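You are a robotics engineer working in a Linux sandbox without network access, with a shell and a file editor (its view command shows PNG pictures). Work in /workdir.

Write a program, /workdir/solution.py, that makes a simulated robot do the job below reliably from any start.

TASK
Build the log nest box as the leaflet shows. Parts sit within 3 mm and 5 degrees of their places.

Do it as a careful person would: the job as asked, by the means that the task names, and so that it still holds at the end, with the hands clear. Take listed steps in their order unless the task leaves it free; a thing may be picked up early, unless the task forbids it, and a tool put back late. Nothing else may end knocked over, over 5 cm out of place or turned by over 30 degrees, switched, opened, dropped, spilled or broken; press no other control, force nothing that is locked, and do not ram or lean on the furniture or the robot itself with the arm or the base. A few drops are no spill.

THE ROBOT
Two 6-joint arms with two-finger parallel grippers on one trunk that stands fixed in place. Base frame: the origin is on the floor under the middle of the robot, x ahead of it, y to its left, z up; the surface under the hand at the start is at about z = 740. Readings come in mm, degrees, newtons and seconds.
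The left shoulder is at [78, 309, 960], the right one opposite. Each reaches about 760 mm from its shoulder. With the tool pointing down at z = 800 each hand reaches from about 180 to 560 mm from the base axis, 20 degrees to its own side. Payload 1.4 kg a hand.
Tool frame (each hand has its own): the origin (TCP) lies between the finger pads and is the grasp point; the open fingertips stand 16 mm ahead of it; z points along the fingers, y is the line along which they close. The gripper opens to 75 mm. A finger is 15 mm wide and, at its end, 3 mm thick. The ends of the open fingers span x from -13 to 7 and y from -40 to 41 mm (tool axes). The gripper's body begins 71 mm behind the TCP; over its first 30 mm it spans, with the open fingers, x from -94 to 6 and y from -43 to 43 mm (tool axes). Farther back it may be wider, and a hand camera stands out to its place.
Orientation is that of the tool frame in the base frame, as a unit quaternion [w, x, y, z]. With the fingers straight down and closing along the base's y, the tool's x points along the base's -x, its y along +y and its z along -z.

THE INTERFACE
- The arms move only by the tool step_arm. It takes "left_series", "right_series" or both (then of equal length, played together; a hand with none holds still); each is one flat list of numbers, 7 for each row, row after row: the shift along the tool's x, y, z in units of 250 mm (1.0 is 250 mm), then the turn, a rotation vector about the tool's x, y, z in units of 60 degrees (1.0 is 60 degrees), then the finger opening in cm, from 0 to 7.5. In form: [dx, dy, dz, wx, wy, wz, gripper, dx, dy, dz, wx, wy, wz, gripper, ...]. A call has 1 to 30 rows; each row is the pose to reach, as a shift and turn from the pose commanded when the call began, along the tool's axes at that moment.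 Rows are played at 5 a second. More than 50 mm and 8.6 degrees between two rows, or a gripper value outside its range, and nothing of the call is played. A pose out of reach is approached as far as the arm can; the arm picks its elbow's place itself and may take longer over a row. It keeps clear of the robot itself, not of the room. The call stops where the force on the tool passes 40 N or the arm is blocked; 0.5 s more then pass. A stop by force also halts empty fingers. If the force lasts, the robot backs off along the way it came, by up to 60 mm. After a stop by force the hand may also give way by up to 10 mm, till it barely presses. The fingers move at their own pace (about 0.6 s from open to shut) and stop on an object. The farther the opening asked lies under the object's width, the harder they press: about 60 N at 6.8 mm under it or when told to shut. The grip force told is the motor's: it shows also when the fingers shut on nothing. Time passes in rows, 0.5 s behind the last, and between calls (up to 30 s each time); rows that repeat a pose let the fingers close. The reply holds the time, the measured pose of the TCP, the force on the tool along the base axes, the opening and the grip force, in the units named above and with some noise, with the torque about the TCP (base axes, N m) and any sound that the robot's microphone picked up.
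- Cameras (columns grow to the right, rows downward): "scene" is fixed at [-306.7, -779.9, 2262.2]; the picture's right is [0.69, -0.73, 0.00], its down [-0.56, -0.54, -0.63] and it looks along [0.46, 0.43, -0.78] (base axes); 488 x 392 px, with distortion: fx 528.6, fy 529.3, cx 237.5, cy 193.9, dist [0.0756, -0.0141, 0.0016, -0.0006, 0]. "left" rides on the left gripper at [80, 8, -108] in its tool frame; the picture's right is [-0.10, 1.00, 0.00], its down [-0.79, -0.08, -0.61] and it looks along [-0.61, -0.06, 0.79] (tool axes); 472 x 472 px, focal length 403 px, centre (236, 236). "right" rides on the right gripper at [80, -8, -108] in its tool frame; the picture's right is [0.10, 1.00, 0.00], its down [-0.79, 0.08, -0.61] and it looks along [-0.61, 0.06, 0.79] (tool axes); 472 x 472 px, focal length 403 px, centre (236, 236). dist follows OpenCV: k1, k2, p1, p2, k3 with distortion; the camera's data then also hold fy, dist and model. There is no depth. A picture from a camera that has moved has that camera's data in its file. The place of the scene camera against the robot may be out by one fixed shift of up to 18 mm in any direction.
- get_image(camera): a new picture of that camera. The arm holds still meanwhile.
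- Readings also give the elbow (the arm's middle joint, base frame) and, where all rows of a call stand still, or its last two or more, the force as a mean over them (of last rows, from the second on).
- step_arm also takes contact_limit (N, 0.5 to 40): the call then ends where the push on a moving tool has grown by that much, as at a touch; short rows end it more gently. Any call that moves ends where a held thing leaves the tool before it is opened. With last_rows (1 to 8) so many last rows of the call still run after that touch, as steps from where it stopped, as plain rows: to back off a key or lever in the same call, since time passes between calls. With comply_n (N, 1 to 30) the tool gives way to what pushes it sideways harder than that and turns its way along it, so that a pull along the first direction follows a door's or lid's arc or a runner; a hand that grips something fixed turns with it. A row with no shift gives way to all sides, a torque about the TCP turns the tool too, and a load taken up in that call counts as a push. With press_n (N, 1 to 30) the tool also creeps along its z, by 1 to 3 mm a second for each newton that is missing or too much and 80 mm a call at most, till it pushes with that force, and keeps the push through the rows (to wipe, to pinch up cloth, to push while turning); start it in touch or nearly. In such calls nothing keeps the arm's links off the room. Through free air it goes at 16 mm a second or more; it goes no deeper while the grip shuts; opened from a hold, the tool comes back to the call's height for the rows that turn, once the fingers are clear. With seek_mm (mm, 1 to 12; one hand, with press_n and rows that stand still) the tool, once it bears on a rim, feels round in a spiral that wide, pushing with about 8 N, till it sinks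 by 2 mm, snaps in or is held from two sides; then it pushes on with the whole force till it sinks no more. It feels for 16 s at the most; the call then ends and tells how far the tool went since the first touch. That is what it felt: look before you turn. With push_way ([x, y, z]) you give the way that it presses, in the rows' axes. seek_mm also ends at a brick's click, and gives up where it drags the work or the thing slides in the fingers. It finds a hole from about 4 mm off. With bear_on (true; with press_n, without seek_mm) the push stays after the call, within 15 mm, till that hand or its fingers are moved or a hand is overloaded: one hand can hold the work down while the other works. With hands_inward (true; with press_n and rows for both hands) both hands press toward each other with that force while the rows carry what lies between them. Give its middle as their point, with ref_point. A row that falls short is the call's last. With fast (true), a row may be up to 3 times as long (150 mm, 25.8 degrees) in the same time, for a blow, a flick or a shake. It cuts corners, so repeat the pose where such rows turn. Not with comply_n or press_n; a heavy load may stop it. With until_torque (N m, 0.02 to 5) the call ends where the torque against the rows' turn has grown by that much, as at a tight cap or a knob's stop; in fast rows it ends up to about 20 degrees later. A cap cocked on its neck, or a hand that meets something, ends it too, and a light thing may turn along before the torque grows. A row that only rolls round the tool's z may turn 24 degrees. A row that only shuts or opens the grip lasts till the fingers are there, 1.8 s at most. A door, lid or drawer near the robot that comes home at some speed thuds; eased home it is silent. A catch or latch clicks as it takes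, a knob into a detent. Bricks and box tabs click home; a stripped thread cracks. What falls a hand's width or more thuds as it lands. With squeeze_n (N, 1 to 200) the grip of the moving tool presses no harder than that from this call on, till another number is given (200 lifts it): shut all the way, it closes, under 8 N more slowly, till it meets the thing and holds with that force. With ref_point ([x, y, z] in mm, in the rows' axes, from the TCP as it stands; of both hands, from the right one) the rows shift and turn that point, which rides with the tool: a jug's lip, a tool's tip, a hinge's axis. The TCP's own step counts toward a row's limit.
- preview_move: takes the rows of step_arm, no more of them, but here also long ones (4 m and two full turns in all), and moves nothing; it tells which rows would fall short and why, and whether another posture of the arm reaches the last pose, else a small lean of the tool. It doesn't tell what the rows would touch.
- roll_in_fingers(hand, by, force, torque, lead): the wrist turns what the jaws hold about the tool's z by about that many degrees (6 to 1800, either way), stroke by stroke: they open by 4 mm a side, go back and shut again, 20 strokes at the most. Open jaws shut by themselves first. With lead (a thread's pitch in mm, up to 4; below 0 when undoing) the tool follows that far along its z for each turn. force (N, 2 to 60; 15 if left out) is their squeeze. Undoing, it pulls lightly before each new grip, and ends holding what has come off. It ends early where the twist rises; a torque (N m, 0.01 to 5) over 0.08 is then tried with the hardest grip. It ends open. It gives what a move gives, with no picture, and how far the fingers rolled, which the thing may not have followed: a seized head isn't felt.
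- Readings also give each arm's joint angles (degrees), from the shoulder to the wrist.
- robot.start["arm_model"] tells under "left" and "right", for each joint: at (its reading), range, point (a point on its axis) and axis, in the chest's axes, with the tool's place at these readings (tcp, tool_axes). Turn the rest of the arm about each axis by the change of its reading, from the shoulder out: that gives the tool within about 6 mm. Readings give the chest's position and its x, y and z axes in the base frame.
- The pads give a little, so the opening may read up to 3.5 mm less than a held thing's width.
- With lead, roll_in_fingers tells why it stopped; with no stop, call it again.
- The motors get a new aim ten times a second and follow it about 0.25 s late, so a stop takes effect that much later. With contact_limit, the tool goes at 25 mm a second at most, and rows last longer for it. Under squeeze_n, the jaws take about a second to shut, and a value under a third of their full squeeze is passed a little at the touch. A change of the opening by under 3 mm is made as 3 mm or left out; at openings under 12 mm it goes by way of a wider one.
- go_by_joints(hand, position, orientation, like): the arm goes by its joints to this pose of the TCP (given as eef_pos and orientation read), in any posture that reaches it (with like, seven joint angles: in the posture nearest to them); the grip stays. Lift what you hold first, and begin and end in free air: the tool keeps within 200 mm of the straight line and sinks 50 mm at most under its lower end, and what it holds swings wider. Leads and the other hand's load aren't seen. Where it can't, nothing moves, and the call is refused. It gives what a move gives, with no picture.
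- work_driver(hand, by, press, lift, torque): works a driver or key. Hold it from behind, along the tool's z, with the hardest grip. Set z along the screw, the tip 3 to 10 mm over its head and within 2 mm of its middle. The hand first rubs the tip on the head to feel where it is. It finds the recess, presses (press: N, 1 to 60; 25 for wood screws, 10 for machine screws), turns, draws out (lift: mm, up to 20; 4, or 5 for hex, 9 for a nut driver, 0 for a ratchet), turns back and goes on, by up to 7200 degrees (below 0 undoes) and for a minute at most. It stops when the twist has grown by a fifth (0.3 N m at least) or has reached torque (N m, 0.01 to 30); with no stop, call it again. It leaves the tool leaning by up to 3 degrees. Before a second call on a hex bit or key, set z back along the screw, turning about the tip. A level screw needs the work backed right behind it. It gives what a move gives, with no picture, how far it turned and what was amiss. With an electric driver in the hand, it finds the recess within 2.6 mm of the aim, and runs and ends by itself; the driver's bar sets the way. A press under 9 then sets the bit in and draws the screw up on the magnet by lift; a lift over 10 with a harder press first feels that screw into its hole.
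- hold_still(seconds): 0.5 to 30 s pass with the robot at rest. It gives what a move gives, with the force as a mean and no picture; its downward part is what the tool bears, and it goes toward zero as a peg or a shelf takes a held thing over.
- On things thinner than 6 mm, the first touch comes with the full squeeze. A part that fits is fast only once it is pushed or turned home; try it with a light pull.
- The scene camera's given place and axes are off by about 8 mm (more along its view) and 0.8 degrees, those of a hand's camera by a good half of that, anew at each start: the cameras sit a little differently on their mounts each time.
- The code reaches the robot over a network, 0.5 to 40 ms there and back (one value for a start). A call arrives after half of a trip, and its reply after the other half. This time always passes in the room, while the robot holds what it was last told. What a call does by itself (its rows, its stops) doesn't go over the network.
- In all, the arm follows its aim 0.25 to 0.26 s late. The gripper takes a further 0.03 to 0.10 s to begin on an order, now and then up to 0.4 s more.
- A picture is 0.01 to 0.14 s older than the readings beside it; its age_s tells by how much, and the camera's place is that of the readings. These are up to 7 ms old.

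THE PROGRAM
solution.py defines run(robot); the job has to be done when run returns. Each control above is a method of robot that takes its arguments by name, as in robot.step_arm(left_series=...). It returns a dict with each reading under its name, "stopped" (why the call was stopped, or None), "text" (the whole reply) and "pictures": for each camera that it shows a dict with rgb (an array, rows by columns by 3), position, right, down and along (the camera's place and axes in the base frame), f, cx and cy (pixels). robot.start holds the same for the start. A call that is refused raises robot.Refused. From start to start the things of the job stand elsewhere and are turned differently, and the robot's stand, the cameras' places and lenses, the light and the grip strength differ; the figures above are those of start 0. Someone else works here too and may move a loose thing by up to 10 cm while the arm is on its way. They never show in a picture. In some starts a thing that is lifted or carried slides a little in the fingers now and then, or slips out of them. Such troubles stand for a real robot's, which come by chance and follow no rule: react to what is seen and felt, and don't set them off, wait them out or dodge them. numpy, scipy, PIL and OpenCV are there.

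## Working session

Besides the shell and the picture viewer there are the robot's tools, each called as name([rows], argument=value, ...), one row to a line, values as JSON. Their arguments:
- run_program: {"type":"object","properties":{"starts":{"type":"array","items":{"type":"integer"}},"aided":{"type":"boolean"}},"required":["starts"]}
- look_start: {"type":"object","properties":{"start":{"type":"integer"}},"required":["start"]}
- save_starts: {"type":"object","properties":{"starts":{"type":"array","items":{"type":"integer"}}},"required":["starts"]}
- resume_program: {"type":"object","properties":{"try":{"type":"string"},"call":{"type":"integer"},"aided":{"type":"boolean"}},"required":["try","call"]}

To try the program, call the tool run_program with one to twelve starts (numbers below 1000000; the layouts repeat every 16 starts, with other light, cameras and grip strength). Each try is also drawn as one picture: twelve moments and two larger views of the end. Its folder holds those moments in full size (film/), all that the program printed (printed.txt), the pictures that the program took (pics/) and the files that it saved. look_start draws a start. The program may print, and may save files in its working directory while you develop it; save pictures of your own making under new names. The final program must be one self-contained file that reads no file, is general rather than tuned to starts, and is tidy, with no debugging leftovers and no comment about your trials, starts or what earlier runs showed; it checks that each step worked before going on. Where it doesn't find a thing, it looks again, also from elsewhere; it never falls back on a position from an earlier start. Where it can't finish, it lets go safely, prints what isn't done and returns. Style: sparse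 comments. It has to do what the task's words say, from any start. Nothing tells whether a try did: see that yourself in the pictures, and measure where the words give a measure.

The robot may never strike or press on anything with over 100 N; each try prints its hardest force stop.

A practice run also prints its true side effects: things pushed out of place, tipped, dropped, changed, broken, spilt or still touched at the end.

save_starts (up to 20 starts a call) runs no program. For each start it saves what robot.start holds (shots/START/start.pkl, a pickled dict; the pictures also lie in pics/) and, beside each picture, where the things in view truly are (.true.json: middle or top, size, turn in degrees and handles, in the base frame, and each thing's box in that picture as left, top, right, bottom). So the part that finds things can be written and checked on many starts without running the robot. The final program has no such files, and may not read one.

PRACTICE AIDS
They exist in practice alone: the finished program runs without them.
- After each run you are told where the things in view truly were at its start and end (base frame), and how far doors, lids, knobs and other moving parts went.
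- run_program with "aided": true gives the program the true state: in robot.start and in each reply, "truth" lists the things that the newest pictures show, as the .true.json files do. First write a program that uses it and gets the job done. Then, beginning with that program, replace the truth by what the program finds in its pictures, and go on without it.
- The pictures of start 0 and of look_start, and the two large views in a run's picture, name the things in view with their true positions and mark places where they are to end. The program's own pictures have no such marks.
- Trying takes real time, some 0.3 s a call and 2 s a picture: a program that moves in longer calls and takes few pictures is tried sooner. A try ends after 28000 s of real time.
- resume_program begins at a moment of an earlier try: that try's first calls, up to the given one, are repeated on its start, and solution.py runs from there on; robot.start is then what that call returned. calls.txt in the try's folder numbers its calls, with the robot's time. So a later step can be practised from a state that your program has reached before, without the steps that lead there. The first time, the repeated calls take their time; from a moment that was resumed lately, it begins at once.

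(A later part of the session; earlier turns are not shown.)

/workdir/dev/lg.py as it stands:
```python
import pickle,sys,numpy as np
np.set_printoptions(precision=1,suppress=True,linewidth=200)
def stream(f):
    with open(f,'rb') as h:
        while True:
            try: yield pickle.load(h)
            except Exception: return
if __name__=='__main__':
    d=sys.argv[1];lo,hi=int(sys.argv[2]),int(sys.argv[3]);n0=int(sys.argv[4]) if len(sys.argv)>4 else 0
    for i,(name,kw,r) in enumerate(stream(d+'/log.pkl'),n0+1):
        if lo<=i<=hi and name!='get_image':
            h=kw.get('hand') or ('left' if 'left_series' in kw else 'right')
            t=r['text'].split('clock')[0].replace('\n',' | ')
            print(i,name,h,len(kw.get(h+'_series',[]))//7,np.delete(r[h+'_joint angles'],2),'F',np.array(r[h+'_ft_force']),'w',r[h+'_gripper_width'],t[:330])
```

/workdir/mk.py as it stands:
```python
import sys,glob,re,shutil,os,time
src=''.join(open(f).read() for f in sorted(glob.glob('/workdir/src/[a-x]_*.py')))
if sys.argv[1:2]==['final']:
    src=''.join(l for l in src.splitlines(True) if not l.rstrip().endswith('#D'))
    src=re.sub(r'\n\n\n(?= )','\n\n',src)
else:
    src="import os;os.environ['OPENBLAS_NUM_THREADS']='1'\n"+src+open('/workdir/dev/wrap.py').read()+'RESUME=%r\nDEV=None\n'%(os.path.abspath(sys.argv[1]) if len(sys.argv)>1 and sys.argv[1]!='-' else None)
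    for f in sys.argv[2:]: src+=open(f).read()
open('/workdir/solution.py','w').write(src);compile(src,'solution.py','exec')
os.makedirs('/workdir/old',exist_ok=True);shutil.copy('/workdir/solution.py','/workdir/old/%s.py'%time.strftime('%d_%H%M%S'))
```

```bash
cd /workdir && cat > dev/seq.py <<'E'
import sys,glob,cv2,numpy as np
r=sys.argv[1]; a,b=int(sys.argv[2]),int(sys.argv[3]) if len(sys.argv)>3 else None
fs=sorted([p for p in glob.glob(r+'/pics/*.png') if 'scene' not in p])[a:b]
ims=[]
for f in fs:
    im=cv2.resize(cv2.imread(f),(360,360)); cv2.putText(im,f.split('/')[-1][:-4],(5,20),0,0.6,(0,255,255),2); ims.append(im)
while len(ims)%4: ims.append(ims[0]*0)
cv2.imwrite('/workdir/v/seq.png',np.vstack([np.hstack(ims[i:i+4]) for i in range(0,len(ims),4)]))
E
python3 dev/seq.py runs/027_start405 -12; cat dev/wrap.py; cat dev/replay.py
```

```text
# ---- development wrapper
import pickle as _pk, time as _t, os as _os, sys as _sys, traceback as _tb
np.set_printoptions(precision=1,suppress=True,linewidth=200,legacy='1.25')
class Rec:
    def __init__(s,robot,n=0): s.r=robot;s.start=robot.start;s.Refused=robot.Refused;s.n=n;s.log=[];s.clock=0
    def __getattr__(s,name):
        def call(**kw):
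            try: o=getattr(s.r,name)(**kw)
            except s.Refused as e: note('REFUSED',name,str(e)[:200]);raise
            s.n+=1;s.clock=o.get('clock',s.clock)
            if o.get('stopped'): note('STOP',o['stopped'],o['text'][-300:].replace('\n',' | '))
            c={k:v for k,v in o.items() if k!='pictures'};c['pictures']={h:{**p,'rgb':cv2.imencode('.png',p['rgb'])[1]} for h,p in o.get('pictures',{}).items()}
            _pk.dump((name,kw,c),_LOG);_LOG.flush()
            return o
        return call
def note(*a):
    print('%d'%REC.n,*a,file=_NOTES,flush=True)
Camera.cast=property(lambda s:s.__dict__['cast'] if 'cast' in s.__dict__ else s.cast_sum/s.cast_weight,lambda s,v:s.__dict__.__setitem__('cast',v))
class _P(_pk.Pickler):
    def persistent_id(s,o):
        if isinstance(o,Rec): return 'robot'
        if isinstance(o,type) and globals().get(o.__name__) is o: return 'class:'+o.__name__
        if isinstance(o,Shape):
            for k,v in SHAPES.items():
                if v is o: return 'shape:'+k
class _U(_pk.Unpickler):
    def persistent_load(s,i): return REC if i=='robot' else SHAPES[i[6:]] if i.startswith('shape:') else globals()[i[6:]]
def checkpoint(b):
    note('checkpoint t=%.0f cpu=%.0f clock=%.0f'%(_t.time()-_T0,_t.process_time(),REC.clock))
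    with open('ck_%04d.pkl'%REC.n,'wb') as f: _P(f).dump((b,RNG.bit_generator.state))
_look=Hand.look
def _predump(self,picture):
    import io,zlib,gc
    hs=[o for o in gc.get_objects() if type(o) is Hand];vs=[h.view for h in hs]
    for h in hs: h.view=None
    f=io.BytesIO();_P(f).dump((self,{**picture,'rgb':cv2.imencode('.png',picture['rgb'])[1]}))
    for h,v in zip(hs,vs): h.view=v
    _os.makedirs('pre',exist_ok=True);open('pre/%04d.z'%REC.n,'wb').write(zlib.compress(f.getvalue(),1))
def _dlook(self,picture=None,*a,**k):
    picture=picture or self.snap();_predump(self,picture)
    _look(self,picture,*a,**k);v=self.view
    _pk.dump((REC.n,self.name,v.eye,v.quality,[(p.kind,p.pose,p.roll,type(p.parent).__name__,p.quality) for p in self.world.parts]),_VIEWS);_VIEWS.flush()
Hand.look=_dlook
_read=Hand.read
def _dread(self,reply):
    _read(self,reply);print(REC.n,self.name,*np.r_[self.aim,self.joints,self.sag,reply[self.name+'_ft_force']].round(3),file=_MOVES,flush=True)
Hand.read=_dread
_run=run
def run(robot):
    global _MOVES,REC,_LOG,_NOTES,_T0,_VIEWS
    _T0=_t.time();_MOVES=open('moves.txt','w');_LOG=open('log.pkl','wb');_NOTES=open('notes.txt','w');_VIEWS=open('views.pkl','wb');REC=Rec(robot)
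    _pk.dump(robot.start,open('start.pkl','wb'))
    try:
        if RESUME:
            REC.n=int(RESUME[-8:-4]);note('resume',REC.n);b,st=_U(open(RESUME,'rb')).load();RNG.bit_generator.state=st;DEV(b) if DEV else b.carry_on()
        else: _run(REC)
    except Exception:
        note(_tb.format_exc());print(_tb.format_exc().splitlines()[-1])
    note('END t=%.0f cpu=%.0f'%(_t.time()-_T0,_t.process_time()))
# replay an old run's own solution.py against its log to write pre/ dumps
import sys,os,pickle,re;sys.path.insert(0,'/workdir/dev')
from lg import stream
import cv2
d=os.path.abspath(sys.argv[1]);src=open(d+'/solution.py').read();w=open('/workdir/dev/wrap.py').read()
src=src[:src.index('# ---- development wrapper')]+w+'RESUME=None\nDEV=None\n'
class Fake:
    class Refused(Exception): pass
    def __init__(s): s.start=pickle.load(open(d+'/start.pkl','rb'));s.L=list(stream(d+'/log.pkl'));s.i=0
    def __getattr__(s,name):
        def call(**kw):
            n,k,o=s.L[s.i]
            if n!=name and name=='go_by_joints': raise s.Refused('x')
            s.i+=1;assert n==name,(n,name)
            if isinstance(o,str): raise s.Refused(o)
            for p in o['pictures'].values(): p['rgb']=cv2.imdecode(p['rgb'],1)
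            return o
        return call
os.makedirs('/tmp/rp'+d[-2:],exist_ok=True);os.chdir('/tmp/rp'+d[-2:]);g={'__name__':'x'};exec(compile(src,'s','exec'),g);g['run'](Fake())
os.system('rm -rf %s/pre; mv pre %s/; tail -1 notes.txt; rm -f *.pkl'%(d,d))
```

View /workdir/v/seq.png

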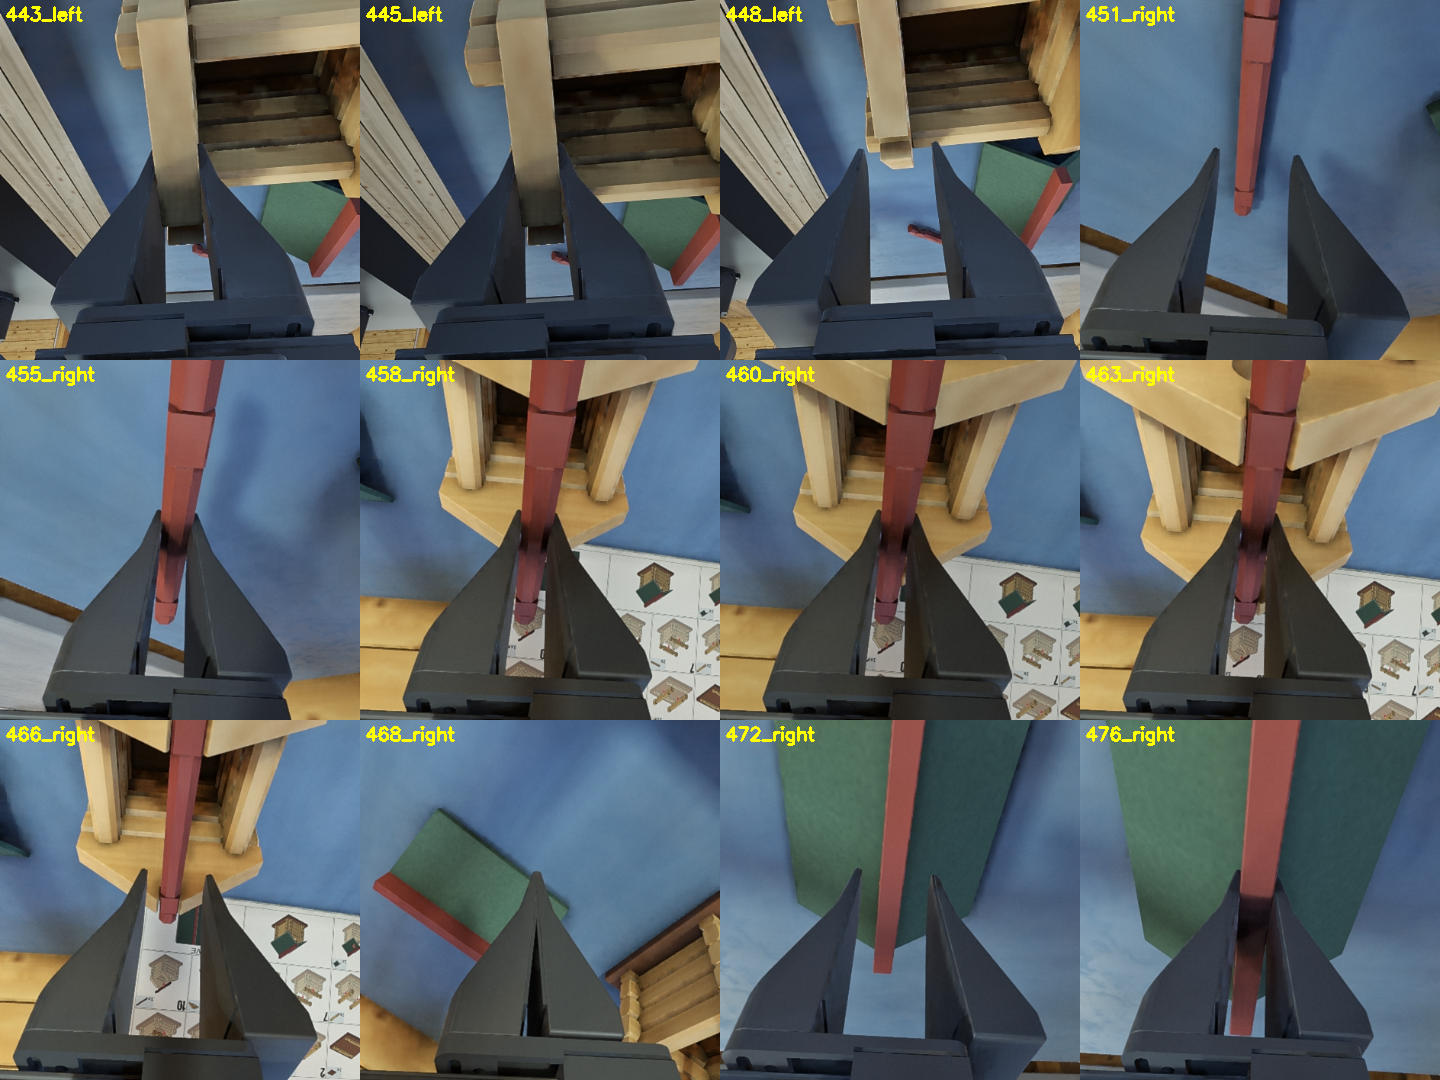

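```bash
cd /workdir && python3 mk.py
```

```text
(no output)
```

run_program(starts=[405])

```text
start 405: the program ran to its end; ended at 829 s after 487 calls; force stops 0; side effects: none; picture: runs/028_start405/film.png
truly, at the start (base frame, mm): nest box floor middle [480.0, 0.0, 755.0], turned -90.0 degrees; long log middle [290.0, 190.0, 754.0], turned -64.0 degrees; long log middle [383.0, 520.0, 754.0], turned -35.0 degrees; short log middle [449.0, -118.0, 754.0], turned 7.0 degrees; short log middle [336.0, -230.0, 754.0], turned 17.0 degrees; long log middle [381.0, 210.0, 754.0], turned -92.0 degrees; long log middle [422.0, 229.0, 754.0], turned -93.0 degrees; short log middle [526.0, -464.0, 754.0], turned 171.0 degrees; short log middle [365.0, -306.0, 754.0], turned 167.0 degrees; long log middle [462.0, 213.0, 754.0], turned 89.0 degrees; long log middle [535.0, 219.0, 754.0], turned -80.0 degrees; short log middle [338.0, -360.0, 754.0], turned 1.0 degrees; short log middle [328.0, -523.0, 754.0], turned 102.0 degrees; long log middle [615.0, 151.0, 754.0], turned -97.0 degrees; long log middle [271.0, -88.0, 754.0], turned -104.0 degrees; holed gable middle [350.0, 384.0, 772.0], turned -24.0 degrees
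truly, at the end (base frame, mm): nest box floor middle [398.0, -36.0, 755.0], turned -89.0 degrees; long log middle [398.0, -88.0, 770.0], turned -180.0 degrees; short log middle [336.0, -37.0, 812.0], turned 91.0 degrees; long log middle [397.0, 16.0, 770.0], turned -180.0 degrees; long log middle [397.0, 15.0, 798.0], turned -179.0 degrees; short log middle [459.0, -36.0, 839.0], turned -89.0 degrees; short log middle [335.0, -37.0, 784.0], turned -89.0 degrees; long log middle [398.0, -89.0, 798.0], turned -179.0 degrees; short log middle [335.0, -37.0, 839.0], turned -89.0 degrees; long log middle [397.0, 16.0, 853.0], turned 1.0 degrees; long log middle [397.0, 16.0, 825.0], turned -179.0 degrees; holed gable middle [335.0, -37.0, 885.0], turned -89.0 degrees; green roof middle [397.0, -37.0, 909.0], turned -89.0 degrees
The nest box is built.
```

```bash
cd /workdir && cp final_026.bak solution.py; cat src/c_world.py
```

```text
# ---------------------------------------------------------------- the world model

WOBBLE = np.array([1.6, 1.6, 1.6, 0.3, 0.3, 0.3])
ARM_SPREAD = np.r_[WOBBLE, [3, 3, 3, 0.5, 0.5, 0.5], [2, 2, 2, 0.4, 0.4, 0.4],
                   np.repeat([1.3, 0.6, 0.6, 0.3, 0.3], 6), [0.05] * 6, [0.4] * 3]
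IN_HAND = np.diag([2.5, 0.4, 2.5, 1.2, 2.5, 0.7]) ** 2
ASKEW = np.diag([2, 3, 3, 8, 4, 2.0]) ** 2
BACKLASH = np.array([0.18, 0.05, 0.02, 0, 0.08, 0.03])
CELL, GRID_ORIGIN, GRID_SIZE = 10.0, np.array([50.0, -900]), (95, 180)


def error_terms(side, q, lag):
    """Twists of the tool that make up the gap between its read pose and its true one."""
    *joints, tool = chain(side, q)
    rates, base = jacobian(side, q), adjoint(inv(tool) @ pose(None, axis_of(side)))
    waves = [np.ones(6), np.sin(q * RAD), np.cos(q * RAD), np.sin(2 * q * RAD), np.cos(2 * q * RAD), lag]
    load = [(joints[5][:3, 3] + 90 * tool[:3, 2] - j[:3, 3]) @ joints[0][:3, 0] / 300 for j in joints[1:4]]
    return np.hstack([np.eye(6), base, np.eye(6), *(rates * w for w in waves), rates[:, 1:4] * load])


def depth_in(cells):
    return np.minimum(cv2.distanceTransform(np.uint8(cells), cv2.DIST_L2, 5), 99) * CELL


def flat_spread(m, mm, degrees):
    """Covariance, in a part's own axes, of its sliding and turning on the table."""
    axes = np.kron(np.eye(2), m[:3, :3].T)
    return axes @ np.diag(np.array([mm, mm, 0.02, 0.02, 0.02, degrees]) ** 2) @ axes.T


class Part:
    """Its parent is None on the table, else the floor that it is built on or the hand that holds it."""

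    def __init__(self, kind, local, roll=0):
        self.kind, self.shape, self.local, self.roll = kind, SHAPES[kind], local, roll
        self.parent, self.seat, self.hole, self.tries, self.likely = None, None, np.zeros(2), 0, False
        self.seen, self.quality, self.play, self.shunned, self.handy = 0, 0.0, None, [], False

    @property
    def pose(self):
        return self.local if self.parent is None else self.parent.pose @ self.local

    @property
    def middle(self):
        return apply(self.pose, self.shape.centre)

    @property
    def rest(self):
        return resting(self.kind, self.roll)

    @property
    def grasps(self):
        return GRASPS[self.kind, self.roll]

    @property
    def propped(self):
        """Whether it lies on or against other parts, where it does not belong."""
        return not self.seat and not isinstance(self.parent, Hand) and self.middle[2] - TABLE > apply(self.rest, self.shape.centre)[2] + 5

    def laid(self, m):
        """The pose on the table under a pose."""
        return on_table(*apply(m, self.shape.centre)[:2], heading(m)) @ self.rest


class World:
    """A Kalman filter over the errors of both arms and the poses of all parts."""

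    def __init__(self):
        self.parts, self.leads, self.upset = [], [], False
        self.errors = {side: np.r_[np.zeros(48), -BACKLASH, 0.15, 0.05, 0.05] for side in SIDE.values()}
        self.covariance = np.diag(np.tile(ARM_SPREAD, 2) ** 2)
        self.cells = GRID_ORIGIN + CELL * (np.indices(GRID_SIZE).transpose(1, 2, 0) + 0.5)
        self.blue, self.foreign, self.searched, self.inland, self.leaflet = np.zeros((5, *GRID_SIZE))

    def arm_slots(self, side):
        return np.arange(len(ARM_SPREAD)) + len(ARM_SPREAD) * (side < 0)

    def slots(self, part):
        return 2 * len(ARM_SPREAD) + 6 * self.parts.index(part) + np.arange(6)

    def link_of(self, part, hand):
        """How the filter's state moves a part in the eyes of a hand's camera, leaving out that hand's own error."""
        link, holder = np.zeros((6, len(self.covariance))), part.parent
        link[np.arange(6), self.slots(part)] = 1
        if holder is not hand and isinstance(holder, Hand):
            link[:, self.arm_slots(holder.side)] = adjoint(inv(part.local)) @ error_terms(holder.side, holder.joints, holder.lag)
        return link

    def spread_of(self, part, hand=None):
        link = self.link_of(part, hand)
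        return link @ self.covariance @ link.T

    def loosen(self, part, covariance):
        self.covariance[np.ix_(*[self.slots(part)] * 2)] += covariance

    def loosen_together(self, parts, mm):
        """Parts with one parent may have slid on it all alike."""
        moves = np.zeros((len(self.covariance), 2))
        for part in parts:
            moves[self.slots(part)[:3]] = mm * part.local[:2, :3].T
        self.covariance += moves @ moves.T

    def put(self, part, parent, local, covariance, play=None):
        if part not in self.parts:
            self.parts.append(part)
            self.covariance = np.pad(self.covariance, (0, 6))
        part.parent, part.local, part.play = parent, local, play
        self.covariance[self.slots(part)] = self.covariance[:, self.slots(part)] = 0
        self.loosen(part, covariance)

    def lose(self, part):
        self.searched[norm(self.cells - part.middle[:2]) < 200] = 0
        self.covariance = np.delete(np.delete(self.covariance, self.slots(part), 0), self.slots(part), 1)
        self.parts.remove(part)
        if part.seat:
            part.seat.part = None
        self.upset = True

    def travelled(self, side, degrees):
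        """The unexplained share of an arm's error fades as the arm moves on."""
        kept, i = np.exp(-degrees / 40), self.arm_slots(side)[:6]
        self.errors[side][:6] *= kept
        self.covariance[i] *= kept
        self.covariance[:, i] *= kept
        self.covariance[i, i] += (1 - kept ** 2) * WOBBLE ** 2

    def loose(self, kind=None):
        return [p for p in self.parts if p.parent is None and kind in (None, p.kind)]

    def carries(self, part):
        return any(p.parent is part for p in self.parts)

    def missing(self):
        return [kind for kind, n in KIT.items() if sum(p.kind == kind for p in self.parts) < n]

    def open_leads(self, tries):
        """Unsure sightings on the table that may be missing parts and are worth another look."""
        near = grow(self.inland > 0, 2)
        return [p for p in self.leads if p.tries < tries and near[self.cell_of(p.middle)] and self.missing()]

    def observe(self, hand, view):
        """Fit a picture from a hand's camera, update what it shows and add what is new in it."""
        for part in self.loose():
            self.loosen(part, flat_spread(part.local, 0.15, 0.08))
        self.fit(hand, view)
        self.find_new(hand, view)

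    def tool_spread(self, hand):
        terms = error_terms(hand.side, hand.joints, hand.lag)
        return terms @ self.covariance[np.ix_(*[self.arm_slots(hand.side)] * 2)] @ terms.T

    def fit(self, hand, view, new=None, new_pose=None):
        """Update the filter from the edges of all parts in sight, or from those of one new part."""
        tool, mount = hand.pose, hand.camera.mount
        view.eye = tool @ mount
        parts = [p for p in self.parts if self.in_sight(view, p) or p is new]
        floor = next((p.parent for p in parts if isinstance(p.parent, Part)), None)
        parts += [floor] * (floor is not None and floor not in parts)
        local = {p: new_pose if p is new else p.local for p in parts}
        held = np.array([p.parent is hand for p in parts])

        def bodies():
            frames = {None: inv(tool @ mount), hand: inv(mount)}
            if floor:
                frames[floor] = frames[None] @ local[floor]
            return [(p.shape, (frames[p.parent] if p.parent in frames else frames[None] @ p.parent.pose) @ local[p]) for p in parts]

        def visible():
            return view.edges(bodies(), [parts.index(new)] if new else range(len(parts)))

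        for part in () if new else self.parts:
            part.seen = 0
        if not parts:
            return
        edges = visible()
        if not new:
            sure = ~held & [p.play is None and np.trace(self.spread_of(p)[:3, :3]) < 9 or p is floor for p in parts]
            fixed = edges[(sure if sure[edges.body].sum() > 60 else ~held)[edges.body]]
            if len(fixed) > 15:
                tool = tool @ self.locate(hand, view, fixed)
                edges = visible()
            placed = bodies()
            for part in parts:
                if part.parent is None and not self.recheck(view, part, parts, placed, edges, local):
                    if not self.carries(part):
                        self.lose(part)
                        return self.fit(hand, view)
                elif part.play is not None:
                    b = parts.index(part)
                    local[part] = local[part] @ self.follow(hand, view, part, edges[edges.body == b], placed[b][1])
            edges = visible()
        if len(edges) < 10:
            return

        placed, size = bodies(), 6 + 6 * len(parts)
        motion, link = np.zeros((len(edges), 2, size)), np.zeros((size, len(self.covariance)))
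        link[:6, self.arm_slots(hand.side)] = error_terms(hand.side, hand.joints, hand.lag)
        motion[:, :, :6] = -view.motion(edges.points, inv(mount)) * ~held[edges.body, None, None]
        for b, part in enumerate(parts):
            link[6 + 6 * b:12 + 6 * b] = self.link_of(part, hand)
            moves = np.array([p is part or p.parent is part for p in parts])[edges.body]
            motion[moves, :, 6 + 6 * b:12 + 6 * b] = view.motion(edges.points[moves], placed[b][1])
        start = np.r_[to_twist(inv(hand.pose) @ tool), *(to_twist(inv(p.local) @ local[p]) for p in parts)]
        edges.uv = edges.uv - motion @ start
        shared = self.covariance @ link.T
        spread = link @ shared + np.diag(np.r_[0.2 * WOBBLE, np.zeros(size - 6)] ** 2)
        x, information, pull = view.refine(edges, motion, spread, start)
        for b, part in enumerate(parts):
            mine = edges.body == b
            if mine.any():
                part.seen, part.quality = mine.sum(), edges.good[mine].mean()
        quality = edges.good[edges.border].mean() if edges.border.any() else 0
        view.quality = view.quality if new else quality
        strays = [p for p in parts if p.parent is None and p.seen > 35 and p.quality < 0.4 and not self.carries(p)]
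        if strays and not new:
            self.lose(min(strays, key=lambda p: p.quality))
            return self.fit(hand, view)
        if quality > 0.5:
            view.eye = hand.pose @ from_twist(x[:6]) @ mount
            gain = shared @ np.linalg.inv(np.eye(size) + information @ spread)
            self.correct(gain @ pull, gain @ information @ shared.T)

    def locate(self, hand, view, edges):
        """The shift of the tool that fits the edges of things at rest; where none does, it is sought farther off."""
        motion, spread = -view.motion(edges.points, inv(hand.camera.mount)), self.tool_spread(hand) + np.diag((0.7 * WOBBLE) ** 2)
        twist, score = view.lock(edges, motion, spread, view.search(edges, motion, spread), 15)
        if score < 0.35 and (np.bincount(edges.body) > 20).sum() > 2:
            wider = np.diag((8 * WOBBLE) ** 2)
            other, better = view.lock(edges, motion, wider, view.search(edges, motion, wider, 1000), 15)
            note('locate %.2f %.2f' % (score, better), other)  #D
            if better > score + 0.15:
                self.covariance[np.ix_(*[self.arm_slots(hand.side)[:6]] * 2)] += wider
                twist = other
        return from_twist(twist)

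    def correct(self, change, certainty):
        for side in SIDE.values():
            self.errors[side] += change[self.arm_slots(side)]
        for part in self.parts:
            part.local = part.local @ from_twist(change[self.slots(part)])
        self.covariance -= (certainty + certainty.T) / 2

    @staticmethod
    def in_sight(view, part):
        points = apply(inv(view.eye) @ part.pose, part.shape.skin[::4])
        return ((points[:, 2] > 10) & (points[:, 2] < 750) & (np.abs(view.pixels(points) - view.middle) < 265).all(1)).any()

    def recheck(self, view, part, parts, placed, edges, local):
        """Search for a part near where it is believed to be; False if it is not there."""
        b = parts.index(part)
        rides = np.array([p is part or p.parent is part for p in parts])
        mine = edges[rides[edges.body]]
        if len(mine) < 12:
            return True
        motion, spread = view.motion(mine.points, placed[b][1]), self.spread_of(part)

        def agreement(twist):
            values = view.agreement(mine, motion @ twist)
            own = np.isin(mine.owner, np.flatnonzero(rides)) & ~np.isnan(values)
            beside = ~own & mine.border[:, None] & ~np.isnan(values)
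            return min((values[own].sum() + 4) / (own.sum() + 4), 0.2 + (values[beside].sum() + 8) / (beside.sum() + 8))

        twist = np.zeros(6)
        if np.sqrt(np.trace(spread[:3, :3])) > 2.5:
            twist = view.search(mine, motion, spread, 250)
        if agreement(twist) < 0.72:
            wider = flat_spread(part.local, 9, 5)
            other = view.search(mine, motion, spread + wider, 250)
            if agreement(other) > max(0.78, agreement(twist) + 0.1):
                self.loosen(part, wider)
                twist = other
            elif agreement(twist) < 0.55:
                return False
        if twist.any():
            twist = view.lock(mine, motion, self.spread_of(part), twist, 6)[0]
        local[part] = local[part] @ from_twist(twist)
        return True

    def realign(self, hand, part):
        """A part that was moved along its own length still fits its long edges, so seek its place by its silhouette."""
        view, shifts, others = hand.view, sorted(range(-104, 105, 4), key=abs), self.bodies(hand.view, part)
        gain = (2 * AGREEMENT[part.shape.inner_colour].max(0) - 1)[view.colour] * ~(view.hidden | grow(view.outline(others), 3))
        bodies = [(part.shape, inv(view.eye) @ part.pose @ shift(d)) for d in shifts]
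        scores = np.array([gain[view.outline([body])].sum() for body in bodies])
        scores -= scores[0]
        best = np.argmax(scores > 0.97 * scores.max() - 1)
        spread, margin = (flat_spread(part.local, 2, 1), 0.025) if part.parent is None else (IN_HAND, 0.12)
        spread = spread + np.diag([4, 0, 0, 0, 0, 0.0]) ** 2

        def locked(body):
            edges = view.edges(others + [body], [len(others)])
            return view.lock(edges, view.motion(edges.points, body[1]), spread, reach=15) if len(edges) > 20 else (None, 0)

        'RL' in globals() and RL.append((shifts[best], scores[best], 0))  #D
        if abs(shifts[best]) > 4 and scores[best] > 80:
            (twist, moved), (_, stayed) = locked(bodies[best]), locked(bodies[0])
            'RL' in globals() and RL.append((shifts[best], scores[best], 100 * (moved - stayed)))  #D
            if moved > stayed + margin:
                note('! realign', part.kind, shifts[best], '%.2f %.2f' % (stayed, moved))  #D
                part.local = part.local @ shift(shifts[best]) @ from_twist(twist)
                self.loosen(part, spread)
                self.fit(hand, view)

    def follow(self, hand, view, part, edges, at):
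        """The shift of a held or newly built part, which may have slipped within its play."""
        if len(edges) < 20:
            return np.eye(4)
        motion, spread = view.motion(edges.points, at), self.spread_of(part, hand)
        twist, stayed = view.lock(edges, motion, spread, reach=int(np.clip(5 * np.sqrt(np.trace(spread[:3, :3])), 9, 24)))
        other, slipped = view.lock(edges, motion, spread + part.play, reach=30)
        note('follow', part.kind, '%.2f %.2f' % (stayed, slipped), twist, other) if slipped > stayed + 0.03 else 0  #D
        if slipped > stayed + 0.05:
            self.loosen(part, part.play / 4 + np.outer(other, other))
        return from_twist(other if slipped > stayed + 0.05 else twist)

    def bodies(self, view, but=None):
        return [(p.shape, inv(view.eye) @ p.pose) for p in self.parts if p is not but and self.in_sight(view, p)]

    def find_new(self, hand, view):
        """Explain the pixels of a part's colour that no known part covers."""
        bodies = self.bodies(view)
        covered = grow(view.outline(bodies), 4) | view.hidden
        plate = covered & ~grow(view.outline(bodies, BROWN), 4) & ~view.hidden & self.upset & bool(self.missing())
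        covered &= ~(plate & (view.colour == WOOD))
        blue = cv2.erode(((view.colour == BLUE) & ~view.hidden).astype(np.uint8), np.ones((7, 7), np.uint8))
        table = np.zeros_like(blue)
        if blue.any():
            cv2.fillConvexPoly(table, cv2.convexHull(cv2.findNonZero(blue)), 1)
        todo = (view.colour != BLUE) & (view.colour < OTHER) & ~covered & grow(table, 6)
        for _ in range(12):
            count, labels, stats, _ = cv2.connectedComponentsWithStats(opened(todo, 5, 5))
            if count < 2 or stats[1:, 4].max() < 350:
                break
            blob = labels == 1 + stats[1:, 4].argmax()
            found = self.identify(hand, view, blob, todo, covered) if (grow(blob, 8) & (plate & covered | (blue > 0))).sum() > 30 else None
            if not found:
                todo &= ~blob
                continue
            part, seen_at, sure = found
            taken = grow(view.outline([(part.shape, inv(view.eye) @ seen_at)]), 4)
            todo &= ~(taken if (taken & blob).sum() > 150 else blob)
            same = [p for p in self.leads if norm(p.middle - part.middle) < 30]
            again = part.likely and part.kind in self.missing() and any(
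                p.likely and (p.kind, p.roll) == (part.kind, part.roll) and self.overlap(part, p) > 0.2 for p in same)
            if (sure or again) and all(self.overlap(part, p) < 0.15 for p in self.parts):
                self.put(part, None, part.local, flat_spread(part.local, 40, 10) + part.propped * ASKEW)
                self.fit(hand, view, part, seen_at)
                covered |= taken
            elif part.likely or not any(p.likely for p in same):
                part.tries = max([p.tries for p in same], default=0)
                self.leads = [p for p in self.leads if p not in same] + [part]
        self.leads = [p for p in self.leads if not self.disproved(view, p)]
        self.note_table(view, covered)
        for part in self.loose("gable"):
            self.note_hole(view, part)

    def disproved(self, view, lead):
        """Whether the place of an unsure sighting is bare, or taken by a known part."""
        points = apply(inv(view.eye) @ lead.pose, lead.shape.inner)
        bare = view.shows(view.pixels(points)) & (view.lookup(view.colour, view.pixels(points)) == BLUE) & (points[:, 2] > 30)
        return bare.mean() > 0.6 or any(p.shape.distance(apply(inv(p.pose), lead.middle)) < 10 for p in self.parts)

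    @staticmethod
    def overlap(a, b):
        return (b.shape.distance(apply(inv(b.pose) @ a.pose, a.shape.inner)) < -1).mean()

    def identify(self, hand, view, blob, todo, covered):
        """The part that best explains a blob, its pose as seen, and whether enough of it shows to be sure."""
        share, eye = np.bincount(view.colour[blob], minlength=6) / blob.sum(), view.eye
        kinds = (["long", "short", "gable"] * int(share[WOOD] > 0.3) + ["floor"] * int(share[BROWN] > 0.25)
                 + ["ridge"] * int(share[RED] > 0.3) + ["roof"] * int(share[GREEN] > 0.1))
        fresh = AGREEMENT[:, view.colour] * (todo | (view.colour == GLARE))
        fresh[:, covered] = 0.45
        around = np.where(covered, 0.5, view.colour == BLUE)
        seeds = view.rays(np.argwhere(blob)[RNG.integers(blob.sum(), size=900), ::-1]) @ eye[:3, :3].T
        bodies, tool_spread, results = self.bodies(view), self.tool_spread(hand), []
        for propped, kind, roll in [(p, kind, roll) for p in (False, True) for kind in kinds for roll in ROLLS[kind]]:
            if (KIT[kind] == 1 or propped) and kind not in self.missing() or (roll or propped) and not self.upset:
                continue
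            if propped and (len(ROLLS[kind]) == 1 or any(r[1].likely and not r[1].propped for r in results)):
                continue
            shape, rest = SHAPES[kind], resting(kind, roll)
            height = TABLE + apply(rest, shape.centre)[2] * 1.3 + propped * RNG.uniform(0, 125, (len(seeds), 1))
            spots = eye[:2, 3] + seeds[:, :2] * (height - eye[2, 3]) / np.minimum(seeds[:, 2:], -0.2)
            if np.median(norm(spots - eye[:2, 3])) > 520:
                continue
            m = self.guess(view, shape, rest, spots, fresh, around, self.relief() if propped else None)
            if propped and not Part(kind, m, roll).propped:
                continue
            carry = adjoint(inv(m) @ hand.pose)
            score, seen_at, likely, whole = self.judge(view, bodies, kind, m, carry @ tool_spread @ carry.T + propped * ASKEW)
            ray = seen_at[:3, 3] - eye[:3, 3]
            x, y, _ = eye[:3, 3] + ray * (m[2, 3] - eye[2, 3]) / ray[2]
            flat = shift(x, y, m[2, 3]) @ turn("z", heading(seen_at)) @ pose(rest[:3, :3])
            results.append((score, Part(kind, seen_at if propped else flat, roll), seen_at, whole))
            results[-1][1].likely = likely
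        results.sort(key=lambda r: -r[0])
        if not results or results[0][0] <= 0:
            return None
        score, part, seen_at, whole = results[0]
        return part, seen_at, whole and all(r[0] < 0.85 * score or not (r[3] or part.kind == "gable") for r in results[1:])

    def relief(self):
        """The height of the known parts over the table, on a grid four times as fine as the map's."""
        heights = np.zeros(np.multiply(GRID_SIZE, 4), np.float32)
        pieces = [apply(p.pose, corners) for p in self.parts if not isinstance(p.parent, Hand) for _, corners, _ in p.shape.pieces]
        for corners in sorted(pieces, key=lambda c: c[:, 2].max()):
            outline = cv2.convexHull(np.int32((corners[:, 1::-1] - GRID_ORIGIN[::-1]) * 4 / CELL))
            cv2.fillConvexPoly(heights, outline, corners[:, 2].max() - TABLE)
        return cv2.dilate(heights, np.ones((3, 3), np.uint8))

    @staticmethod
    def lying(places, length, relief):
        """Poses of a rod at some (x, y, yaw) places: on the table, or resting on a relief at both sides of its middle."""
        (height, slope), yaw = np.zeros((2, len(places))), places[:, 2] * RAD
        for _ in range(0 if relief is None else 2):
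            along = np.linspace(-0.5, 0.5, 30) * length / np.hypot(1, slope)[:, None]
            xy = places[:, None, :2] + along[..., None] * np.c_[np.cos(yaw), np.sin(yaw)][:, None]
            under = relief[tuple(np.clip((xy - GRID_ORIGIN) * 4 / CELL, 0, np.subtract(relief.shape, 1)).astype(int).T)].T
            slopes = (under[:, None, 15:] - under[:, :15, None]) / (along[:, None, 15:] - along[:, :15, None])
            middles = (under[:, :15, None] - slopes * along[:, :15, None]).reshape(len(yaw), -1)
            best = np.arange(len(yaw)), middles.argmax(1)
            height, slope = middles[best], np.clip(slopes.reshape(len(yaw), -1)[best], -1.5, 1.5)
        return poses_of(Rotation.from_euler("ZY", np.c_[yaw, -np.arctan(slope)]), np.c_[places[:, :2], TABLE + height])

    def guess(self, view, shape, rest, spots, fresh, around, relief):
        points, n = apply(rest, np.vstack([shape.inner, shape.outer])), len(shape.inner)
        tries = np.c_[spots + RNG.normal(size=spots.shape) * shape.size[1] / 5, RNG.uniform(0, 360, len(spots))]
        if relief is not None:
            tries = np.vstack([tries + np.c_[k * np.cos(tries[:, 2] * RAD), k * np.sin(tries[:, 2] * RAD), 0 * spots[:, 0]] for k in (0, 35, 65)])
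        for spread in (1, 0.6, 0.3, 0) if relief is None else (1, 1, 0.6, 0.4, 0.2, 0):
            poses = self.lying(tries, shape.size[0], relief)
            at = np.clip(view.pixels(swept(inv(view.eye) @ poses, points)) + 0.5, 0, view.last).astype(int)
            score = (fresh[shape.inner_colour, at[:, :n, 1], at[:, :n, 0]].mean(1)
                     + 0.5 * around[at[:, n:, 1], at[:, n:, 0]].mean(1))
            top = np.repeat(np.argsort(-score)[:8], 35)
            along, aside, yaw = (RNG.normal(size=(len(top), 3)) * [22, 4 + shape.size[1] / 12, 6] * spread).T
            along[::35] = aside[::35] = yaw[::35] = 0
            c, s = poses[top, 1, 1], -poses[top, 0, 1]
            tries = tries[top] + np.c_[along * c - aside * s, along * s + aside * c, yaw]
        return poses[top[0]] @ rest

    @staticmethod
    def judge(view, bodies, kind, m, doubt):
        """Fit a guessed part to the picture; gives a score, the pose, and whether it is likely and is sure."""
        shape, back, guessed = SHAPES[kind], inv(view.eye), m
        spread = flat_spread(m, 6, 3) + doubt + np.diag([5, 0, 0, 0, 0, 0.0]) ** 2
        for stage in range(2):
            edges = view.edges(bodies + [(shape, back @ m)], [len(bodies)], 4)
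            if edges.border.sum() < 15:
                return 0, m, False, False
            motion = view.motion(edges.points, back @ m)
            twist = view.search(edges, motion, spread, 150) if stage == 0 else to_twist(inv(guessed) @ m)
            edges.uv = edges.uv - stage * motion @ twist
            twist = view.refine(edges, motion, spread, twist)[0]
            m = guessed @ from_twist(twist)
        agreement, good, border = view.agreement(edges, motion @ twist), edges.good, edges.border
        own = np.nanmean(np.r_[agreement[edges.owner == len(bodies)], 0])
        beside = np.nanmean(np.r_[agreement[edges.owner != len(bodies)], 0])
        score = (good[border].sum() - 2 * (~good[border]).sum()) + 0.5 * (good[~border].sum() - (~good[~border]).sum())
        if kind in ("floor", "roof", "gable"):
            eye = inv(back @ m)[:3, 3]
            side_on = abs(eye[1]) > 0.2 * norm(eye) and view.contains(view.pixels(apply(back @ m, shape.skin))).mean() > 0.9
            ends = (good[border].sum() > 50 and min((good & (edges.lengthwise == w)).sum() for w in (True, False)) > 8
                    and (side_on or kind != "gable"))
        else:
            tips = [border & ~edges.lengthwise & (s * edges.local[:, 0] > shape.size[0] / 2 - 2) for s in (-1, 1)]
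            ends = all((good & (agreement > 0.45).all(1))[tip].sum() >= max(2, 0.5 * tip.sum()) for tip in tips)
        likely = ends and own > 0.8 and beside > 0.55 and good[border].mean() > 0.72 and good[border].sum() > 30
        whole = likely and beside > 0.72 and good[border].mean() > 0.78 and good[border].sum() > 35
        'DBG' in globals() and DBG.append((kind, own, beside, good[border].sum(), good[border].mean(), good[~border].mean() if (~border).any() else 0, score, ends))  #D
        return (max(score, 1) if own > 0.7 and beside > 0.55 else 0), m, likely, whole

    def note_table(self, view, covered):
        """Map the table: how far each cell lies from its edge, and how deep in the leaflet that stands at its back."""
        points = apply(inv(view.eye), np.dstack([self.cells, np.full(GRID_SIZE, TABLE)]))
        uv = view.pixels(points)
        shown = view.shows(uv) & (points[..., 2] > 30) & (points[..., 2] < 600)
        covered, blue = view.lookup(covered, uv), view.lookup(view.colour, uv) == BLUE
        self.searched += shown * np.where(covered, 0.35, 1) * np.where(points[..., 2] < 450, 1, 0.5)
        self.blue += (shown & ~covered) * np.where(blue, 1, -0.5)
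        self.foreign = np.where(shown & ~covered, np.where(blue, 0, self.foreign + 1), self.foreign)
        count, labels, stats, _ = cv2.connectedComponentsWithStats(opened(self.blue > 0, 3, 3))
        top = np.zeros(GRID_SIZE, np.uint8)
        if count > 1:
            cv2.fillConvexPoly(top, cv2.convexHull(cv2.findNonZero(np.uint8(labels == 1 + stats[1:, 4].argmax()))), 1)
        back = (self.cells[..., 0] > 580) & (np.abs(self.cells[..., 1]) < 650) & ~self.footprints((p.shape, p.pose) for p in self.parts)
        broad = opened(((self.foreign > 0) | (self.blue == 0)) & back, 7, 29)
        self.inland, self.leaflet = depth_in(top), depth_in(broad) - depth_in(1 - broad)

    def clear_of_leaflet(self, points, margin):
        return (self.leaflet[self.cell_of(points)] < 0.25 * (points[..., 2] - TABLE) - margin).all(-1)

    def footprints(self, bodies):
        taken = np.zeros(GRID_SIZE, np.uint8)
        for shape, m in bodies:
            corners = (apply(m, shape.corners)[:, 1::-1] - GRID_ORIGIN[::-1]) / CELL - 0.5
            cv2.fillConvexPoly(taken, cv2.convexHull((corners * 16).astype(np.int32)), 1, shift=4)
        return taken > 0

    def cell_of(self, points):
        index = np.clip((points[..., :2] - GRID_ORIGIN) / CELL, 0, np.array(GRID_SIZE) - 1).astype(int)
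        return index[..., 0], index[..., 1]

    def note_hole(self, view, gable):
        """Gather evidence of the entrance hole: edges round its rim on the face that shows."""
        m = inv(view.eye) @ gable.pose
        eye = inv(m)[:3, 3] - [0, 0, 29]
        angle = np.arange(24) * 15 * RAD
        rim = [apply(m, np.c_[r * np.cos(angle), np.full(24, 9 * np.sign(eye[1])), 29 + r * np.sin(angle)]) for r in (14, 15)]
        uv = view.pixels(rim[0])
        shown = view.shows(uv) & (np.abs(view.cast(uv, self.bodies(view))[0] - rim[0][:, 2]) < 3)
        facing = abs(eye[1]) / norm(eye)
        if shown.sum() >= 16 and facing > 0.25:
            normal = view.pixels(rim[1]) - uv
            level = np.log(view.profiles(uv, normal / norm(normal)[:, None], 3).clip(0) + 20)[shown]
            weight = facing * 300 / norm(eye)
            gable.hole += weight * np.array([np.median(norm(level[:, 4:] - level[:, :-4]).max(1)), 1])
```

```bash
cd /workdir && tail -40 runs/028_start405/notes.txt | cut -c1-220; ls runs/028_start405/ck* | tail -4; cat dev/ck.py dev/pre.py; cat runs/027_start405/pics/476_right.json; cat runs/027_start405/pics/472_right.json
```

```text
428 approach ridge miss [-0.   0.7  0.8 -0.2 -0.   0.2] seen 296 q 0.94 0.99
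429 at grasp [ 1.2  1.4  1.8 -0.2  0.2  0.2]
430 pinch width 12.9 tilt 0 pitch 15
432 in hand [ 0.2 -0.2 -0.4 -0.2  0.1  0.5] seen 266 q 0.83 w 12.9
434 hover [ 0.7 -0.4 42.3  0.7 -1.5 42.1] roll -0.3 q 0.92/0.86 265 None
436 above [-1.2  2.  24.8 -1.2  2.3 24.1] roll 0.4 q 0.92/0.84 239 None
438 felt [ 0.2 -0.7  2.1  0.2 -0.4  3.2] roll -0.7 q 0.92/0.84 239 None
439 down [ 0.4 -0.2  2.5  0.4 -0.3  3.4] roll -0.9 q 0.94/0.84 218 None
442 above [-0.1  2.2 31.6 -0.1  1.8 32.3] roll -0.6 q 0.92/0.81 258 None
444 follow ridge 0.62 0.65 [-0.   0.   0.   0.1  0.  -0. ] [-1.   0.1  1.   0.   0.5 -0.1]
444 above [-2.1  2.2 26.3 -2.1  3.  25.7] roll 0.1 q 0.90/0.82 240 None
446 felt [ 0.3  0.4 -0.3  0.3  1.   0.4] roll -0.3 q 0.90/0.82 240 None
447 down [-0.   0.2  0.7 -0.  -0.1  0.7] roll -0.6 q 0.95/0.86 219 None
447 lean ridge log [ 0.2 -0.2]
450 released [-0.2  0.3  0.1 -0.2  0.1  0.2] roll -0.1 q 0.87/0.86 270 None
450 sits? ridge log [-0.2 -0.   0.1 -0.2 -0.1  0.2] roll -0.1 q 0.86 270
450 checkpoint t=1744 cpu=67 clock=769
450 --- roof plans 0
450 relocate roof [ 559.8 -286.   782.4] []
452 resync False [-0.   0.5 -1.7  1.3 -0.2  0.2]
455 approach roof miss [ 0.6 -1.6  0.5 -0.2  0.4  0. ] seen 349 q 0.98 0.97
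456 at grasp [ 0.3 -0.9 -1.1 -0.3  0.2  0. ]
457 pinch width 13.5 tilt 0 pitch 0
461 slid roof True [ 466.1 -288.1  782.4] 89.39480100716888 goal [ 469.8 -288.5] 89.74896271632447 0
461 checkpoint t=1777 cpu=68 clock=787
461 --- roof plans 1 ('right', array([ 466.1, -288.1,  782.4]), 0.6)
463 approach roof miss [-0.9 -3.4 -3.5  0.4 -0.  -0.1] seen 292 q 0.99 0.94
464 at grasp [-0.4  1.8  2.5 -0.3 -0.   0.2]
465 at grasp [ 0.6  1.1  0.9 -0.5  0.   0.2]
466 pinch width 13.5 tilt 0 pitch 15
468 in hand [0.8 0.4 0.2 0.3 0.  0. ] seen 258 q 1.00 w 13.5
471 hover [-1.3  0.4 36.9 -1.3 -0.  36.4] roll -0.4 q 0.99/0.99 260 None
476 above [-1.2 -0.2 22.4 -1.2  0.  22.1] roll -0.1 q 0.99/0.86 263 W 0.86
477 felt [-0.7 -0.4 -0.5 -0.7 -0.5  0.1] roll 0.3 q 0.99/0.86 263 W 0.86
479 down [-0.7 -0.6 -0.2 -0.7 -0.6  0.3] roll 0.2 q 0.99/0.90 267 W 0.89
483 released [-0.6 -0.5 -0.3 -0.6 -0.6 -0.5] roll 0.2 q 1.00/0.92 295 W 0.91
483 sits? roof [-0.7 -1.3 -0.3 -0.7 -0.9 -0.5] roll 0.2 q 0.92 295
486 sits? roof [-0.6 -1.5 -0.4 -0.6 -1.1 -0.4] roll -0.0 q 0.90 219
486 checkpoint t=1868 cpu=72 clock=825
487 END t=1873 cpu=72
runs/028_start405/ck_0426.pkl
runs/028_start405/ck_0450.pkl
runs/028_start405/ck_0461.pkl
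runs/028_start405/ck_0486.pkl
import sys;sys.path.insert(0,'/workdir/dev')
from pre import *
def ck(d,n):
    b,st=U(open('%s/ck_%04d.pkl'%(d,n),'rb')).load()
    for s in b.seats: s.__dict__={**Seat(s.name,s.kind,s.local).__dict__,**s.__dict__}
    return b
# re-run single looks: python3 dev/pre.py run calls.. [show] [cols=4] [sc=1]
import sys;sys.path.insert(0,'/workdir/dev')
from lib import *
import lib,zlib,io
Camera.cast=property(lambda s:s.__dict__['cast'] if 'cast' in s.__dict__ else s.cast_sum/s.cast_weight,lambda s,v:s.__dict__.__setitem__('cast',v))
class U(pickle.Unpickler):
    def persistent_load(s,i): return None if i=='robot' else SHAPES[i[6:]] if i.startswith('shape:') else getattr(lib,i[6:])
def pre(d,n):
    h,pic=U(io.BytesIO(zlib.decompress(open('%s/pre/%04d.z'%(d,n),'rb').read()))).load();pic['rgb']=cv2.imdecode(pic['rgb'],1)
    w=h.world;stale='inland' not in w.__dict__;w.__dict__={**World().__dict__,**w.__dict__}
    if stale:
        v=View(pic,h.camera,h.opening);v.eye=h.pose@h.camera.mount;w.note_table(v,np.ones(v.colour.shape,bool))
    for p in w.parts+w.leads:
        old='play' not in p.__dict__;p.__dict__={**Part(p.kind,p.local,90*p.__dict__.get('fallen',0)).__dict__,**p.__dict__}
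        if old and p.parent is h: p.play=np.diag([5,.3,4,1,5,.7])**2
        if old and isinstance(p.parent,Part) and p.seat is None: p.play=np.diag([4,4,6,6,3,2.])**2
    return h,pic
def calls(d,args):
    N=sorted(int(f[:4]) for f in os.listdir(d+'/pre'))
    for a in args:
        if a[0].isdigit():
            lo,hi=map(int,(a.split('-')*2)[:2] if '-' in a else (a,a));yield from (n for n in N if lo<=n<=hi)
if __name__=='__main__':
    d=sys.argv[1];ims=[];opt=dict(a.split('=') for a in sys.argv if '=' in a)
    for n in calls(d,sys.argv[2:]):
        h,pic=pre(d,n);w=h.world;lib.note=lambda *a:print('   ',*a);P={p:p.local for p in w.parts};t0=h.pose;t=time.time()
        h.look(pic);v=h.view
        print(n,'t %.1f q %.2f'%(time.time()-t,v.quality),'tool',to_twist(inv(t0)@h.pose).round(1),*['%s %s q%.2f'%(p.kind,to_twist(inv(P[p])@p.local).round(1),p.quality) for p in w.parts if p in P and p.play is not None],
              *['+%s%s'%(p.kind,p.middle[:2].round()) for p in w.parts if p not in P],*['-%s%s'%(p.kind,p.middle[:2].round()) for p in P if p not in w.parts])
        ims.append(overlay(v,w,v.eye,float(opt.get('sc',1)),'%d q%.2f'%(n,v.quality)))
    mont(ims,int(opt.get('cols',4)),'/workdir/v/a.png')
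{"position": [560.2, -204.7, 963.1], "right": [0.9969, -0.0077, -0.0784], "down": [0.0433, -0.7777, 0.6272], "along": [-0.0657, -0.6286, -0.775], "f": 402.7, "cx": 236.0, "cy": 236.0, "age_s": 0.046}{"position": [559.6, -204.1, 973.4], "right": [0.999, -0.0024, -0.0448], "down": [0.0262, -0.7783, 0.6273], "along": [-0.0363, -0.6278, -0.7775], "f": 402.7, "cx": 236.0, "cy": 236.0, "age_s": 0.039}
```

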